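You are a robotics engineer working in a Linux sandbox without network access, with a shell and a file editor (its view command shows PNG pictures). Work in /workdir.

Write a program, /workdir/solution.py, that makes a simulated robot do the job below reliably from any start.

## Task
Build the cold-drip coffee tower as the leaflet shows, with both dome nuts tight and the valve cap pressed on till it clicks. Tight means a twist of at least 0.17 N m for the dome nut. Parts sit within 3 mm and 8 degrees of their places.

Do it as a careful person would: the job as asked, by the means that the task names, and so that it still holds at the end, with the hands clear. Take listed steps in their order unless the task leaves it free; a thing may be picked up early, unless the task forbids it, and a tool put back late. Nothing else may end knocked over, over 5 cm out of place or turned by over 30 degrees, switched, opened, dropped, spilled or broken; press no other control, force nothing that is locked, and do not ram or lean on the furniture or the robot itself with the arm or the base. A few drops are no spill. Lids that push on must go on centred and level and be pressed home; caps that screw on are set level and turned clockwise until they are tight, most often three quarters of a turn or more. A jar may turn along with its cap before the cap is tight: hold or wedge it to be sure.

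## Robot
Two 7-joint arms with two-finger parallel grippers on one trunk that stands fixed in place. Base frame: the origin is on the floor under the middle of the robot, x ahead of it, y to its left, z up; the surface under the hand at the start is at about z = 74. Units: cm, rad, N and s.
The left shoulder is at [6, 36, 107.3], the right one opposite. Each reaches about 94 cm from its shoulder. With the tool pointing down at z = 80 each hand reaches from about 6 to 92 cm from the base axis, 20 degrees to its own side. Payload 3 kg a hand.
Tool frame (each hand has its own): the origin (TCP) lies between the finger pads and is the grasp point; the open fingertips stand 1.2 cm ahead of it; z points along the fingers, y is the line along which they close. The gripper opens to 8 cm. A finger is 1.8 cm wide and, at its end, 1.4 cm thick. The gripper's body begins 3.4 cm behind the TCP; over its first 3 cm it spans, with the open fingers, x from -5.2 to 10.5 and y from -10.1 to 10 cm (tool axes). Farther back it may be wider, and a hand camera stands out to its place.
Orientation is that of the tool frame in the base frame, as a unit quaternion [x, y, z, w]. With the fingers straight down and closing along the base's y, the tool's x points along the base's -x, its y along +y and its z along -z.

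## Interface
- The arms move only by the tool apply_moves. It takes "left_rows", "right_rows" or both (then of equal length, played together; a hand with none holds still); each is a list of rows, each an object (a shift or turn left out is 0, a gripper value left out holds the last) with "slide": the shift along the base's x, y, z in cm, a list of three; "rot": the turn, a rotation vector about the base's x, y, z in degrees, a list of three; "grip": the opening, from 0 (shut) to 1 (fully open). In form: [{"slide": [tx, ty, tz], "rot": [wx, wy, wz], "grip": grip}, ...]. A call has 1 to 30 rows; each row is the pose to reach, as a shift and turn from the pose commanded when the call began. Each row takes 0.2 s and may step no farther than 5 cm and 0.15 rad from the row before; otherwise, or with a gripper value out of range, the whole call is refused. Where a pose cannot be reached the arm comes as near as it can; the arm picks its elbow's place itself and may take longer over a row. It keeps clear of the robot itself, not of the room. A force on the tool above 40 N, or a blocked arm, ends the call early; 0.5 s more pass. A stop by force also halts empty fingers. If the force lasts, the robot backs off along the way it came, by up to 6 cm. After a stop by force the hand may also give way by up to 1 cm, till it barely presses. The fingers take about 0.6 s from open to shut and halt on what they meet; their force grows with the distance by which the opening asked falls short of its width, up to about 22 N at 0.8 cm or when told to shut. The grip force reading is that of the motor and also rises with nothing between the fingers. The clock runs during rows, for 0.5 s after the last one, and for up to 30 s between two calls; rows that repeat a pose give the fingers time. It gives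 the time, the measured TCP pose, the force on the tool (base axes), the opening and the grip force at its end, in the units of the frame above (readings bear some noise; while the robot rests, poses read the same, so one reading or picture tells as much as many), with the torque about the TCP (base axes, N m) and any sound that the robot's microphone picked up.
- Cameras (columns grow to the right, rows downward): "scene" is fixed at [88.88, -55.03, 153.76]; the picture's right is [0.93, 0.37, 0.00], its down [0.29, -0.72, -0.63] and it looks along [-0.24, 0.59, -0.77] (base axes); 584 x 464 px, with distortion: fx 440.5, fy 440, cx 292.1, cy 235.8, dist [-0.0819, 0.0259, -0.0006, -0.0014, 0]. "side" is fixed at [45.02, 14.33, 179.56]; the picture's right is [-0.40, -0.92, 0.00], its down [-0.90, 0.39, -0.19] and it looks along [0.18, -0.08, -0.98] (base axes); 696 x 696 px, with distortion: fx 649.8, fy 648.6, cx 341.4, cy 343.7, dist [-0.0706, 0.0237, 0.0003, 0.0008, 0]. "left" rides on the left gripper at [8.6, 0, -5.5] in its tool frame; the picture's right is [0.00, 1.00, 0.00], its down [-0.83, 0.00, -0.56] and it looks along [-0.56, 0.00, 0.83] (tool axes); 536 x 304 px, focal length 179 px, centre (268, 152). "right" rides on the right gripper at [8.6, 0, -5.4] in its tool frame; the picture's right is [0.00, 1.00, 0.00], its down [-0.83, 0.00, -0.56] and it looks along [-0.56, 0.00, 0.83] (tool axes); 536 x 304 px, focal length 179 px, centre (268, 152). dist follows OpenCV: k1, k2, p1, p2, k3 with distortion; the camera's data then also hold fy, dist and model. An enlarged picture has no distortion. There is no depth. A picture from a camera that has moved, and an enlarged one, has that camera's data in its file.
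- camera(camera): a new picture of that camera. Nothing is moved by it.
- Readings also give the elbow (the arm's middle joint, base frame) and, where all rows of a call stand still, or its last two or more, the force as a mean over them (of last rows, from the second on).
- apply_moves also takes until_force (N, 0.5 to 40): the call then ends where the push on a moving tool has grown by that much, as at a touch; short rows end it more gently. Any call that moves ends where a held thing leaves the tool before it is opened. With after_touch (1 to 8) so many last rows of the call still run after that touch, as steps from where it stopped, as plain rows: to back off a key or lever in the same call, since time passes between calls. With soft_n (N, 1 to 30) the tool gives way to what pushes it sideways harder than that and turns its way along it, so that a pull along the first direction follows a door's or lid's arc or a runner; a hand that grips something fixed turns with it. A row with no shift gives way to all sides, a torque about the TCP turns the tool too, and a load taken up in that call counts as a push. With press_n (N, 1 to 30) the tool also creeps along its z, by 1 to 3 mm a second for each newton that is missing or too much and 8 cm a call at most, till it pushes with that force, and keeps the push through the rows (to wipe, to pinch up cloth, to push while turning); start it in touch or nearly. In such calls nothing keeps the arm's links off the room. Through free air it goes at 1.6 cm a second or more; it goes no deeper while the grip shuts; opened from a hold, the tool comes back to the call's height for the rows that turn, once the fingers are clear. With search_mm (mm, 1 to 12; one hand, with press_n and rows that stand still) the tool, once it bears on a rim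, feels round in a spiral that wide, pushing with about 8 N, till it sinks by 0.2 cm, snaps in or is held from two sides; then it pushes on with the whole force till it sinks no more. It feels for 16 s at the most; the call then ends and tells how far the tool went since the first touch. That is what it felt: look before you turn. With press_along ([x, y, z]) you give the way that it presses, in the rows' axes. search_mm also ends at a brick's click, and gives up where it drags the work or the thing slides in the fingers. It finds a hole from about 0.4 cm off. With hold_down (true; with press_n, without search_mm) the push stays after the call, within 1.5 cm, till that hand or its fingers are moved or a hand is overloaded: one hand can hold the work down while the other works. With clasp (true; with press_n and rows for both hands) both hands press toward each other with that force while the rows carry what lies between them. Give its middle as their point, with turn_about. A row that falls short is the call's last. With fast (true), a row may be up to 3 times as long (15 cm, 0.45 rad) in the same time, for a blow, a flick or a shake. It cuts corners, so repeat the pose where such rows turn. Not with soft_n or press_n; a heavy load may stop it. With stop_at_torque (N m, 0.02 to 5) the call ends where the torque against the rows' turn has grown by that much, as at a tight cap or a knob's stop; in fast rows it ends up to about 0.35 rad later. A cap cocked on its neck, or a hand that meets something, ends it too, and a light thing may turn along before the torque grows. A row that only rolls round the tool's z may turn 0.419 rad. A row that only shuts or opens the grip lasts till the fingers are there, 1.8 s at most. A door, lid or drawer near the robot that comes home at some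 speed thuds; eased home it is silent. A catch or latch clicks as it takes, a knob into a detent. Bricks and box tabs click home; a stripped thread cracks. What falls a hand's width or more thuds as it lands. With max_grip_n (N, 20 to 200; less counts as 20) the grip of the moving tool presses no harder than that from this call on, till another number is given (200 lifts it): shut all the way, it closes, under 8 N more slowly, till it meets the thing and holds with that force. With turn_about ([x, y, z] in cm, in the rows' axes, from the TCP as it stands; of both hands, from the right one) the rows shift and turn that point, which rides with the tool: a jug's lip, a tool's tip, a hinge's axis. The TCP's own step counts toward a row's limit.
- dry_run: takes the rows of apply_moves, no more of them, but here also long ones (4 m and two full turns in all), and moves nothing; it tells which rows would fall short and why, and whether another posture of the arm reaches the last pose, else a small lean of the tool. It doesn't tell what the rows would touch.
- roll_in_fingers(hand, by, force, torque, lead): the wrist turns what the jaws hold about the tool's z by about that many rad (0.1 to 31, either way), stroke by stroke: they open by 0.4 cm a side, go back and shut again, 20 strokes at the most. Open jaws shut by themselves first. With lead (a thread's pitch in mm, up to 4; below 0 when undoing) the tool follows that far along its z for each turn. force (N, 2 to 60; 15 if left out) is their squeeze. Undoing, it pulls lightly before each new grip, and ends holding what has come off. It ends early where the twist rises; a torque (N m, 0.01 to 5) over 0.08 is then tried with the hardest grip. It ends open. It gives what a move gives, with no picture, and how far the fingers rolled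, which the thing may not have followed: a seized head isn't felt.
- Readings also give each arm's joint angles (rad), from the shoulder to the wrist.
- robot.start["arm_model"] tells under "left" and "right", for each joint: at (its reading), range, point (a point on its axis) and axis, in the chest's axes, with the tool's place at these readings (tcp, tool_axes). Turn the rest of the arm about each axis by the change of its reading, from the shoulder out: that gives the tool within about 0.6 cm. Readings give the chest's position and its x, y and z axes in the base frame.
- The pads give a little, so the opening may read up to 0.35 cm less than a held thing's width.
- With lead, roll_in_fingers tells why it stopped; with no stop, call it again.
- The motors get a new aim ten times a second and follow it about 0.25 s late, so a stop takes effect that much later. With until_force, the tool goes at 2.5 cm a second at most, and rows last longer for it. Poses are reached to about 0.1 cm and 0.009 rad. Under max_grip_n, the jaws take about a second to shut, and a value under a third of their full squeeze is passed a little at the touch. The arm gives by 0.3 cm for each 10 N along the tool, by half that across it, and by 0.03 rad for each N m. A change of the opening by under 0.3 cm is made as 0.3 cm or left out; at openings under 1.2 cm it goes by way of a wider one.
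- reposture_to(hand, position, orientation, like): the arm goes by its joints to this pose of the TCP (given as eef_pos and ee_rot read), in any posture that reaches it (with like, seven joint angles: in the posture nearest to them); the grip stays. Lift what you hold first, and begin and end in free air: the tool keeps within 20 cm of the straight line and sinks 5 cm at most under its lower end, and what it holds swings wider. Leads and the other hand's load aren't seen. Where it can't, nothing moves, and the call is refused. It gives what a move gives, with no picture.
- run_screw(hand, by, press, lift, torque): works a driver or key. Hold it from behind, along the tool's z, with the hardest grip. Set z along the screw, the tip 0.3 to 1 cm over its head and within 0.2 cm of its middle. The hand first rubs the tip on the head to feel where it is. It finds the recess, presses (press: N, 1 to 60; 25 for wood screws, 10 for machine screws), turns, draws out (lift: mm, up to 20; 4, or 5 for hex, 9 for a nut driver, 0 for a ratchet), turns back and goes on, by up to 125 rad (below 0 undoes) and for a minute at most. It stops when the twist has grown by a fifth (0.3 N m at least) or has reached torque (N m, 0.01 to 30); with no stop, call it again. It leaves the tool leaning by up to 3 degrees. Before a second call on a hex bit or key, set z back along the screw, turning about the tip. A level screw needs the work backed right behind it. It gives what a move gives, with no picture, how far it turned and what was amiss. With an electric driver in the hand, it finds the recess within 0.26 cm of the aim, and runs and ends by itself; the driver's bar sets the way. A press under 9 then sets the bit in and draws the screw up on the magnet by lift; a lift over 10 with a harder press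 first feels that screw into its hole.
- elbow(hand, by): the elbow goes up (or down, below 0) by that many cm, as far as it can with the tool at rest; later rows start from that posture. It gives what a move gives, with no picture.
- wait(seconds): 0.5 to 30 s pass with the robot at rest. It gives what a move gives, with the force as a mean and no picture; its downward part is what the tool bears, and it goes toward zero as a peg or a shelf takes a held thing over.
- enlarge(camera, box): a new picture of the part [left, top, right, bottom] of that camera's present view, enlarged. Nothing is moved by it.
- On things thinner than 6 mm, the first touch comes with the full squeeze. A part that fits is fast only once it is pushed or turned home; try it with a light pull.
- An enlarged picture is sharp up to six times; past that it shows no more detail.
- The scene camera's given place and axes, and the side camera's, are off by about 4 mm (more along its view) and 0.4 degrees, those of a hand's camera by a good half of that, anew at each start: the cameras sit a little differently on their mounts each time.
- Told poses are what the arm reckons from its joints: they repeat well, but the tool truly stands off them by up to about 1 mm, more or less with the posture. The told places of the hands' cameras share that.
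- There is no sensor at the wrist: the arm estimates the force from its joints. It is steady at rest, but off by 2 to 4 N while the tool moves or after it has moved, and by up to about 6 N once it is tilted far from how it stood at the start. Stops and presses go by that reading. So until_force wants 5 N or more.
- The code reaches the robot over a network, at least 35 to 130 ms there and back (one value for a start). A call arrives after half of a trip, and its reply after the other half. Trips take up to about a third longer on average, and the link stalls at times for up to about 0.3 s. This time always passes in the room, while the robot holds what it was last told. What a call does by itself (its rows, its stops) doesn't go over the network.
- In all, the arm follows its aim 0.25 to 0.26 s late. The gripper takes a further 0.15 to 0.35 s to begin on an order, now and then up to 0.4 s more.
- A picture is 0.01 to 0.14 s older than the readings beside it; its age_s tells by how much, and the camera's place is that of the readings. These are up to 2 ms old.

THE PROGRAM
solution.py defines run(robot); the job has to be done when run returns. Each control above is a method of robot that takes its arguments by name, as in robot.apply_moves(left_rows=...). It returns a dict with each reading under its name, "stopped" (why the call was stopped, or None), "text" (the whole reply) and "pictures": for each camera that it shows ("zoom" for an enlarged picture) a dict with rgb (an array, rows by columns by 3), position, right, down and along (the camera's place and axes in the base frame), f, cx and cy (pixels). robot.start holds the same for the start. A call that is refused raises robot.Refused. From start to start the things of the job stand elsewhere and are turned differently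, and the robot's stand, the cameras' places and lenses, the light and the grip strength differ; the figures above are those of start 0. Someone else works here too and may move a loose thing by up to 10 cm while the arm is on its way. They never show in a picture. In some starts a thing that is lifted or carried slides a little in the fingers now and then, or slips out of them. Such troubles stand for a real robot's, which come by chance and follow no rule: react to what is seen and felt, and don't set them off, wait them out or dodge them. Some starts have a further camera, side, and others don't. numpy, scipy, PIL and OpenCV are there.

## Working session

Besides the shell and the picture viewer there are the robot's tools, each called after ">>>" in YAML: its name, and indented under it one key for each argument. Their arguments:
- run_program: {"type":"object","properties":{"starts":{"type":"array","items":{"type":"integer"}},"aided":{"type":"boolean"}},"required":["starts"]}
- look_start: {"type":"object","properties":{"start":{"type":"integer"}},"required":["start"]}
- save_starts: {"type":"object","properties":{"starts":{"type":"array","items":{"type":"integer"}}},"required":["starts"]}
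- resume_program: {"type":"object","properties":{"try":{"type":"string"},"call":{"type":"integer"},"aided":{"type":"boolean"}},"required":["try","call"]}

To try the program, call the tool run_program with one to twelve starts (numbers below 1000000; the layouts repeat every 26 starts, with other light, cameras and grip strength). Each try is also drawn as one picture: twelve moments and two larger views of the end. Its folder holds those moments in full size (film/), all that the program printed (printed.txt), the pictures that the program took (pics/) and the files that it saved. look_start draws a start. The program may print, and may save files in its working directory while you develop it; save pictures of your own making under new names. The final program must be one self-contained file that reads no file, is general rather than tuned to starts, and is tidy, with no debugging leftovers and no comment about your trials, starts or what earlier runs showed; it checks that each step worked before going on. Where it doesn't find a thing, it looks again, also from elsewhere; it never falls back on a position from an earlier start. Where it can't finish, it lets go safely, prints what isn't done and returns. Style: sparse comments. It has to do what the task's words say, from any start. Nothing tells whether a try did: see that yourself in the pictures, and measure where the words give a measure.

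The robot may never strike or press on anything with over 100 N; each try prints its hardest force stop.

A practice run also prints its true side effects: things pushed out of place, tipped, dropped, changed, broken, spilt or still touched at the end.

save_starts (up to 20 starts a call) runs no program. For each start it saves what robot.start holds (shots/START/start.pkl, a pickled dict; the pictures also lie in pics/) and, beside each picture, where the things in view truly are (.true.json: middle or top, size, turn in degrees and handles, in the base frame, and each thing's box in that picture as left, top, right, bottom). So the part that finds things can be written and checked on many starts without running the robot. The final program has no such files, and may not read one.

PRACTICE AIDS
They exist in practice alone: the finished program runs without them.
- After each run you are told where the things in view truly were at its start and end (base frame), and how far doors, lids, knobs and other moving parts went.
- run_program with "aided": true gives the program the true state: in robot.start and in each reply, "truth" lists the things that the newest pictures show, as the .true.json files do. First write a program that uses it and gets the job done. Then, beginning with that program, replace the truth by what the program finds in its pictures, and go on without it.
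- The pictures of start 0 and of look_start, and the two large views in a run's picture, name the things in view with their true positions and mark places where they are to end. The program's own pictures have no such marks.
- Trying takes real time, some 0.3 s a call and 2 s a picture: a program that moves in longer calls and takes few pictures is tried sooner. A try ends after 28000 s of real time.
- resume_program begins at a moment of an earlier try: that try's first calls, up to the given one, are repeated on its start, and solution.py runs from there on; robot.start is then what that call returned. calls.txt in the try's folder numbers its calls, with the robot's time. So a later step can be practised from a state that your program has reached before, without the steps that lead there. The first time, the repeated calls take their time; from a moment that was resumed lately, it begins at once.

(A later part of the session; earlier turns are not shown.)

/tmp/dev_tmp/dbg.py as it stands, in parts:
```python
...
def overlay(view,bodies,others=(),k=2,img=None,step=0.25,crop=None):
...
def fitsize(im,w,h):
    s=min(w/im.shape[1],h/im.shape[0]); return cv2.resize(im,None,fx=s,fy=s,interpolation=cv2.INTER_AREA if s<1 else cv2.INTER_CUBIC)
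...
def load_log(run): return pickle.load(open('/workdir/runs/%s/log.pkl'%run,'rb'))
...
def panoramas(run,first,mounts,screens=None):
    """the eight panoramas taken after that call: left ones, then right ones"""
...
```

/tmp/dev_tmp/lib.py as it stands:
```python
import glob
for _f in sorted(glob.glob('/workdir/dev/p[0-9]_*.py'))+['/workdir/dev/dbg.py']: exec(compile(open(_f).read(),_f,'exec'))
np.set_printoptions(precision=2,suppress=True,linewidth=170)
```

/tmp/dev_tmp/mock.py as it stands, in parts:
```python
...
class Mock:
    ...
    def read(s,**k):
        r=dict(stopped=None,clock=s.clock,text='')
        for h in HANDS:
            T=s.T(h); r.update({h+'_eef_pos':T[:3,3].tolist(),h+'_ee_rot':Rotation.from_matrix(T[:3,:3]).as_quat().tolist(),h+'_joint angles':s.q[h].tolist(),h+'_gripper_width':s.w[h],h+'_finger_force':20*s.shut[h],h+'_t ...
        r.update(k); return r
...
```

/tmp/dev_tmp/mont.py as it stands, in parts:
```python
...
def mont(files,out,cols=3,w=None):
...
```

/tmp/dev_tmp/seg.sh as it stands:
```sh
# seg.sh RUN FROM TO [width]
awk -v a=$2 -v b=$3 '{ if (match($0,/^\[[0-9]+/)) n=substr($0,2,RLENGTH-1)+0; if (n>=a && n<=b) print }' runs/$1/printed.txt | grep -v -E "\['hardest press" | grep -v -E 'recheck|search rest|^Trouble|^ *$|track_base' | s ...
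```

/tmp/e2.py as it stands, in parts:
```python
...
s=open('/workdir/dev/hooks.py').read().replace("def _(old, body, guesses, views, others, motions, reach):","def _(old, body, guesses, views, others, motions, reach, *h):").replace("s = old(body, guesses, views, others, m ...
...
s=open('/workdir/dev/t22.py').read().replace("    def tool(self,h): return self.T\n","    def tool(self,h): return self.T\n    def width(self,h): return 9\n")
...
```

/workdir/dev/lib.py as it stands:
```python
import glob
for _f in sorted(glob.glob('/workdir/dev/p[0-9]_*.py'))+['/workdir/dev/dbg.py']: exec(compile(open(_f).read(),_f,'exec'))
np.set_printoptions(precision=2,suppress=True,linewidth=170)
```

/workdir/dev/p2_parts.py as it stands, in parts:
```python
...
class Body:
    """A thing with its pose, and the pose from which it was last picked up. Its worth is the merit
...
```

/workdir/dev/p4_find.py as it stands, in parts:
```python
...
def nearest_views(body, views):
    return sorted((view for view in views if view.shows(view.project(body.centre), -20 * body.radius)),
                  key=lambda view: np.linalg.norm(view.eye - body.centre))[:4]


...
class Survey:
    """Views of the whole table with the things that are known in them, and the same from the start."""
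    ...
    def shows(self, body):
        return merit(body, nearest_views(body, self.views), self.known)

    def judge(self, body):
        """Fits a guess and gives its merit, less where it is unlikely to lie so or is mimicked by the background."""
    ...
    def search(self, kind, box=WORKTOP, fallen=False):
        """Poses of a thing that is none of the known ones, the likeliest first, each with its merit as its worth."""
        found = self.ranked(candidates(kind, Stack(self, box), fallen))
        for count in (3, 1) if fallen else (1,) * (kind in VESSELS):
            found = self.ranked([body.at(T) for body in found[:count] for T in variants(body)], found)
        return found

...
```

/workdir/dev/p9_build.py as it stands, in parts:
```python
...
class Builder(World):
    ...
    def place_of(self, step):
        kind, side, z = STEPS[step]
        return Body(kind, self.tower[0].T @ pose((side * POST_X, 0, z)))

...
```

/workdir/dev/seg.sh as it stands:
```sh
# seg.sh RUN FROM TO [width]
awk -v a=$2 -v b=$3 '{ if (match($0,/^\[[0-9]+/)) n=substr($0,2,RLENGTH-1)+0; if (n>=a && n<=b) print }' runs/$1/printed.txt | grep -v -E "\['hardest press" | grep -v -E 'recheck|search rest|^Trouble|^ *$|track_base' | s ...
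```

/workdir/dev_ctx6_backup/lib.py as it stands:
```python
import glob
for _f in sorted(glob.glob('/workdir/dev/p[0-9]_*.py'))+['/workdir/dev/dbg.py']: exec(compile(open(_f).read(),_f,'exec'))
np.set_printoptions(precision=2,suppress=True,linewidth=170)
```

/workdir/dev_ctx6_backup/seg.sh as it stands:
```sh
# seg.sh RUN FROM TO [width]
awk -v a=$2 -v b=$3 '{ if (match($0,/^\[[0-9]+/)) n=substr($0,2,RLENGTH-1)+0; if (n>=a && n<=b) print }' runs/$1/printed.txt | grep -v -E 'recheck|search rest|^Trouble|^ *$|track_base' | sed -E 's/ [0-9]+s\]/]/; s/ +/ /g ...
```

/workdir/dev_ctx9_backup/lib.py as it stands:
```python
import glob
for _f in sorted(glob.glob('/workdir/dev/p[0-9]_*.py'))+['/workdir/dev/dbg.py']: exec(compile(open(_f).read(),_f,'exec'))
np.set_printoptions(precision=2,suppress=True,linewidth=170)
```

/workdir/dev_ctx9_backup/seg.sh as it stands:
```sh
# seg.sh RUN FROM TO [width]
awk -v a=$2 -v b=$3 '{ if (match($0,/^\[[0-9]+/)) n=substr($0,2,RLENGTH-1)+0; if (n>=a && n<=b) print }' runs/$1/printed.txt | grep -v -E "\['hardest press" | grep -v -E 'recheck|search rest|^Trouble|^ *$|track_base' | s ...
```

View /workdir/runs/033_start17/film.png

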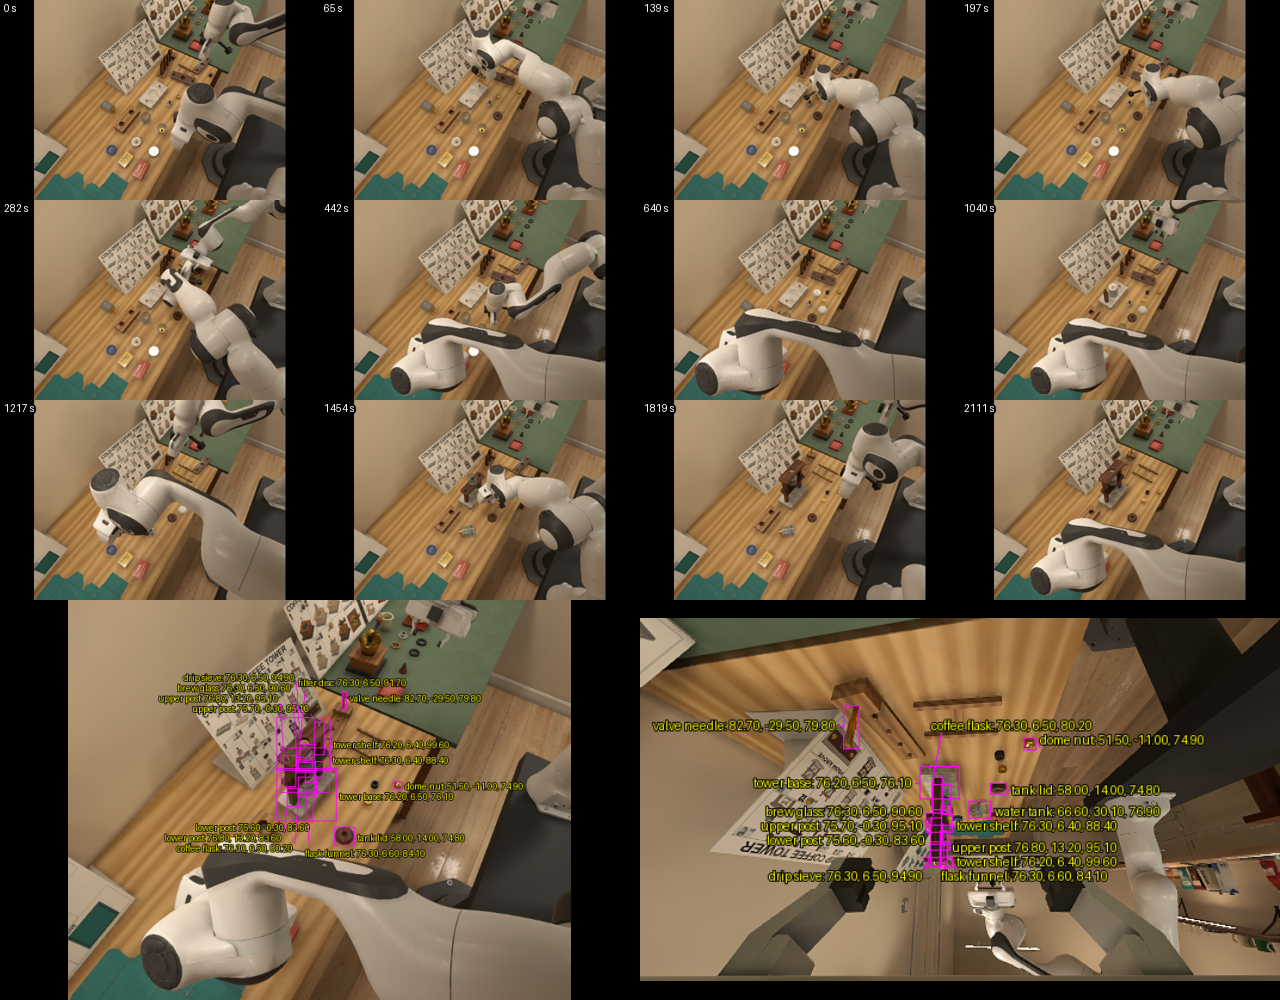

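```bash
cd /workdir && export OMP_NUM_THREADS=1 OPENBLAS_NUM_THREADS=1; cat > /tmp/a.py <<'E'
exec(open('/workdir/dev/lib.py').read())
ims=[]
for run,first in (('033_start17',1227),('033_start8',1763),('033_start15',2025),('033_start0',1342),('033_start13',1373)):
    S=[s for s in load_log(run)['states'] if s['call']>first][0]
    V=panoramas(run,first,S['mounts']); tower=[Body(k,T) for k,T in S['tower']]; rest=[Body(k,T) for x in ('loose','fixtures') for k,T in S[x]]
    B=Builder.__new__(Builder); B.tower=tower; n=len(tower)-1+(run=='033_start17'); row=[]
    for step in range(max(n-7,0),n+1):
        if step>16: continue
        b=B.place_of(step); K=[t for k,t in enumerate(tower) if k!=step+1]+rest; su=Survey(V,K); near=nearest_views(b,V); m0=su.shows(b); c=b.centre
        w=su.judge(b); row.append('%s%s v%d %.2f/%.2f d%.1f'%('EMPTY ' if step==n else '',b.kind,len(near),m0,w,np.linalg.norm(b.centre-c)))
    print(run,row)
    if run=='033_start17':
        b=B.place_of(10); ims=[fitsize(overlay(v,[b],tower,k=1,step=.3),520,300) for v in V]
mont(ims,'/workdir/v/a.png',3)
E
python3 /tmp/a.py
```

```text
033_start17 ['shelf v4 1.17/0.00 d0.2', 'glass v4 0.86/0.00 d0.2', 'filter v3 0.67/0.00 d0.1', 'sieve v2 0.32/0.00 d0.1', 'upper post v4 0.54/0.61 d0.1', 'upper post v4 0.63/0.63 d0.0', 'shelf v4 1.14/1.04 d0.1', 'EMPTY nut v2 0.07/0.35 d0.7']
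033_start8 ['upper post v4 0.66/0.66 d0.0', 'upper post v4 0.64/0.69 d0.1', 'shelf v4 0.80/0.00 d0.2', 'nut v2 1.18/0.00 d0.1', 'nut v3 0.55/0.00 d0.1', 'tank v3 0.74/0.00 d0.5', 'needle v2 0.16/0.00 d0.8', 'EMPTY lid v2 0.18/0.00 d0.4']
033_start15 ['upper post v3 0.23/0.26 d0.2', 'shelf v2 0.72/0.00 d0.1', 'nut v2 0.94/0.00 d0.1', 'nut v2 0.67/0.00 d0.2', 'tank v2 0.51/0.00 d0.3', 'needle v2 0.55/0.00 d0.2', 'lid v2 0.87/0.00 d0.2', 'EMPTY cap v2 0.21/0.00 d0.6']
033_start0 ['upper post v4 0.60/0.80 d0.1', 'shelf v4 0.88/0.00 d0.1', 'nut v2 0.65/0.00 d0.0', 'nut v2 1.26/0.00 d0.1', 'tank v2 0.89/0.00 d0.1', 'needle v2 0.79/0.00 d0.1', 'lid v2 1.18/0.00 d0.1', 'EMPTY cap v2 0.27/0.00 d0.1']
033_start13 ['upper post v4 0.66/0.78 d0.1', 'shelf v4 1.02/0.00 d0.0', 'nut v4 1.00/0.00 d0.1', 'nut v4 0.95/0.00 d0.1', 'tank v4 0.95/0.00 d0.2', 'needle v4 0.30/0.00 d0.1', 'lid v1 0.76/0.00 d0.1', 'EMPTY cap v1 0.12/0.00 d0.2']
```

View /workdir/v/a.png

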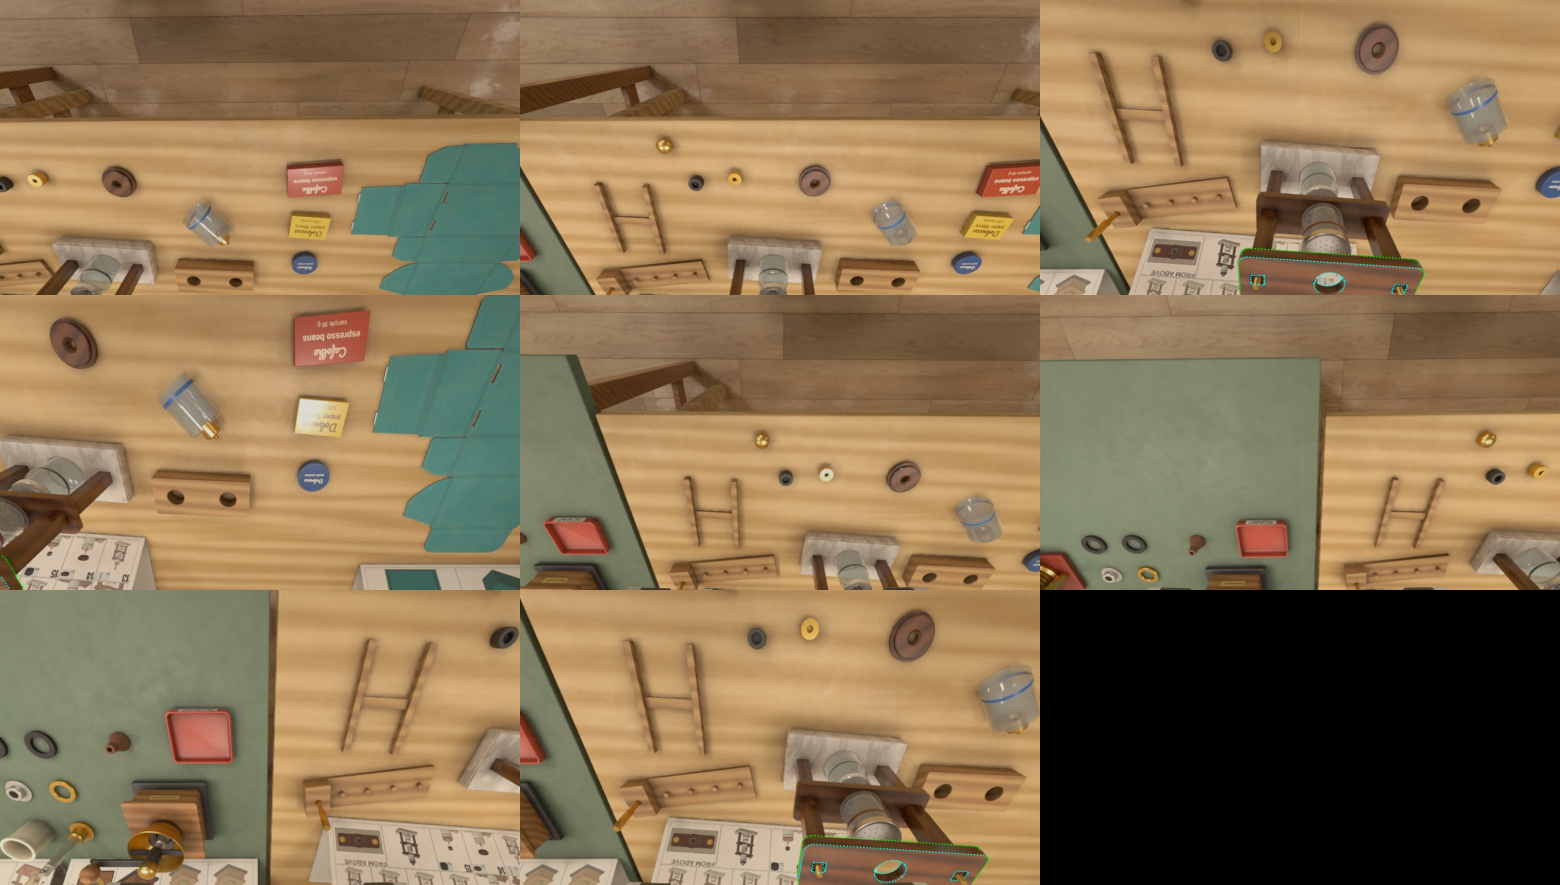

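```bash
cd /workdir && python3 - <<'E'
import glob,re,collections,os
C=collections.Counter(); picks=0; starts=0; with_=0; per=[]
for f in sorted(glob.glob('runs/0*/printed.txt')):
    n=int(f[5:8])
    if n<21 or n in (24,25): continue
    t=open(f).read(); p=len(re.findall(r'\]   pick ',t)); k=0; kind=''
    for l in t.split('\n'):
        m=re.search(r'\]   pick (\w+( post)?)',l)
        if m: kind=m.group(1)
        if 'TROUBLE' in l and 'held thing left' in l:
            c=l.split(') ')[-1]; c=re.sub(r'.*?(pick|insert|put_down|pass_on|screw_on>travel)',r'\1',c,1); C[c]+=1; k+=1; per.append((f[5:-12],kind,c.replace('>play','').replace('>move','')))
    picks+=p
    if p>12: starts+=1; with_+=k>0
print(picks,starts,with_,sum(C.values())); print(C); print(per)
E
```

```text
740 34 6 15
Counter({'insert>travel>move>play': 7, 'pick>move>play': 5, 'put_down>travel>move>play': 1, 'insert>feel>play': 1, 'pass_on>travel>move>play': 1})
[('022_start29', 'shelf', 'insert>travel'), ('022_start29', 'upper post', 'insert>travel'), ('022_start34', 'shelf', 'insert>travel'), ('023_start7', 'sieve', 'pick'), ('027_start86', 'lower post', 'pick'), ('027_start86', 'lid', 'insert>travel'), ('027_start86', 'lid', 'pick'), ('031_start86', 'nut', 'pick'), ('031_start86', 'nut', 'insert>travel'), ('033_start15', 'nut', 'pick'), ('033_start15', 'glass', 'insert>travel'), ('033_start17', 'tank', 'put_down>travel'), ('033_start17', 'shelf', 'insert>feel'), ('033_start8', 'lid', 'pass_on>travel'), ('033_start8', 'shelf', 'insert>travel')]<stdin>:11: DeprecationWarning: 'count' is passed as positional argument
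```

```bash
cd /workdir && sh dev/seg.sh 033_start15 1110 1260 200 | grep -v "recheck\|lean \|track " | head -24; echo; sh dev/seg.sh 033_start15 1585 1720 200 | grep -v "recheck\|lean \|track " | head -24; echo; sh dev/seg.sh 033_start8 2320 2329 200 | head; cat dev/x_slip.py
```

```text
[1116] held glass shares [([34],34,9)] slid(tool) [0.07 0. 0.14] swung [-0.18 0.28 0. ] w 5.11 v2 ERR [-0.12 -0.07 -0.15] tilt 0.4/0
[1117] apply_moves ['stopped in row 6 (left hand): the held thing left the tool; the commanded pose is now the measured one']
[1117] TROUBLE ('stopped in row 6 (left hand): the held thing left the tool; the commanded pose is now the measured one',) do_step>set_on>insert>travel>move>play
[1173] search glass [(0.84,[66.7,27.6,76.6],89),(0.83,[66.7,27.6,76.6],89)]
[1173] search glass fallen [(0.84,[66.7,27.6,76.6],89),(0.84,[66.7,27.6,76.6],89)]
[1173] awkward [('glass',6.2),('shelf',6.3),('lid',6.6)]
[1173] STEP 5 glass real 1265
[1176] refit glass v2 merit 0.82 share 0.45 moved [-0.06 -0. -0. ] ERR [-0. -0.04 -0. ] tilt 90.0/90
[1180] feel 10 met False left [0.06 -0. 0.18] F [-0.5,0.2,3.9]
[1185] TROUBLE ('the left hand fell short',) build>carry_on>do_step>set_on>pick>move
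[1188] held glass shares [([44],44,9)] slid(tool) [0.09 -0. 0.01] swung [-0.01 0.2 0. ] w 5.07 v2 ERR [0.04 -0.06 0.02] tilt 89.5/89
[1192] feel 6 met True left [0.07 0.02 1.16] F [-2.1,-0.6,-0.1]
[1196] refit glass v2 merit 0.86 share 0.45 moved [-0.2 -0.03 0.04] ERR [-0.03 -0.04 -0. ] tilt 90.0/90
[1247] search lid [(0.82,[57.6,-2.2,74.8],0),(0.09,[90.0,-31.1,74.8],0)]
[1247] search lid fallen [(0.93,[57.7,-2.3,74.8],0),(0.92,[57.7,-2.3,74.8],0)]
[1247] awkward [('glass',6.2),('shelf',6.3),('lid',6.2)]
[1247] STEP 5 glass real 1322
[1250] refit glass v2 merit 0.86 share 0.44 moved [-0.03 0.03 0. ] ERR [-0.01 -0.03 -0. ] tilt 90.0/90
[1254] feel 10 met False left [-0. -0.03 0.05] F [-1.2,-1.0,1.4]

[1585] STEP 12 nut real 2061
[1592] feel 10 met False left [-0.09 -0.03 -0.04] F [0.8,-3.8,-1.0]
[1595] TROUBLE ('no clear way',) carry_on>do_step>screw_on>pick>grasp>travel>route
[1649] search nut [(1.35,[60.1,6.9,74.9],0)]
[1652] awkward [('lid',6.5)]
[1652] STEP 12 nut real 2125
[1652] TROUBLE ('no clear way',) carry_on>do_step>screw_on>pick>grasp>travel>route
[1703] search lid [(0.81,[57.6,-2.2,74.8],0),(0.09,[89.9,-31.1,74.8],0)]
[1703] search lid fallen [(0.87,[57.7,-2.2,74.8],0),(0.86,[57.7,-2.3,74.8],0)]
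[1703] search nut [(1.27,[60.2,6.9,74.9],0),(0.49,[35.1,-51.0,74.9],0)]
[1706] awkward [('lid',6.0)]
[1706] STEP 12 nut real 2182
[1712] refit nut v2 merit 1.45 share 0.75 moved [-0.06 -0.04 0. ] 
[1716] feel 10 met False left [-0.06 -0.05 -0. ] F [2.5,-2.1,-2.2]

[2321] search lid [(0.33,[44.0,-42.2,74.8],0),(0.32,[44.2,-45.8,74.8],0)]
[2321] search lid fallen [(0.65,[44.4,-33.5,80.5],108),(0.65,[44.4,-33.4,80.5],108)]
[2321] search lid fallen [(0.62,[44.4,-29.9,80.4],108),(0.62,[44.4,-29.9,80.4],108)]
[2323] lean frame v2 share 0.77 moved [0.19 0.06 -0. ] turn [-0.14 0.03 0.07] 
[2323] lean no [77,76,77,39,32] ERR [-0.14 0.01 -0.08] tilt 0.2/0 yaw 0.5
[2323] awkward [('lid',8.6)]
[2323] STEP 15 lid real 4203
[2323] pick lid [44.39 -33.46 80.52] tilt 108 left cost 8.6 lean 78/30 hold [0. 0. 1.95] to [75.02 -10.21 106.42]
[2325] apply_moves ["left hand out of reach,approached as far as the arm can: row 2 (row 2: the arm would meet the robot's body; short by 2.4 cm and 0.0 rad)"]
[2325] TROUBLE ('the left hand fell short',) carry_on>do_step>set_on>pick>grasp>travel>move

_SLIPS = {}
@_wrap(World, 'travel')
def _(old, self, hand, goal, opening=None):
    step = len(self.tower) - 1; rig = self.rig
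    if 'dice' not in _SLIPS and hand in self.held:
        _SLIPS['dice'] = np.random.default_rng(int(self.tower[0].T[0, 3] * 1e5))
        p = np.array([1, 1, 3, 3, 1.5, 2, 2, 1, 3, 3, 1.5, 1, 1, 2, 3, 1, 1.]); _SLIPS['at'] = set(_SLIPS['dice'].choice(17, 6, False, p / p.sum()).tolist()); _log('SLIPS', sorted(_SLIPS['at']))
    if hand in self.held and step in _SLIPS['at'] and _sys._getframe(2).f_code.co_name != 'put_down':
        _SLIPS['at'].remove(step); part = self.held[hand][0]
        balls = np.vstack([hand_balls(rig.width(hand)), np.insert(part.at(inverse(self.held[hand][1])).skin(), 3, 0, 1)])
        route = rig.arms[hand].route(rig.joints(hand), rig.tool(hand), goal, self.scene(hand), balls)
        path = densely(rig.tool(hand), route, 4.5, eased=True)[:int(_SLIPS['dice'].integers(5, 9))]
        rows = [{'slide': s.tolist(), 'rot': np.degrees(t).tolist(), **({'grip': min((GRIPS[part.kind].width + 1) / 8, 1)} if k >= len(path) - 3 else {})} for k, (s, t) in enumerate(zip(*difference(rig.tool(hand), path)))]
        rig.call('apply_moves', **{hand + '_rows': rows}); _log('DROP', part.kind, part.origin[:3, 3], self.in_hands()[0].centre)
        rig.move(hand, backed(rig.tool(hand), 2)); rig.jaws(hand, 0)
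        raise Trouble('injected slip')
    return old(self, hand, goal, opening)
```

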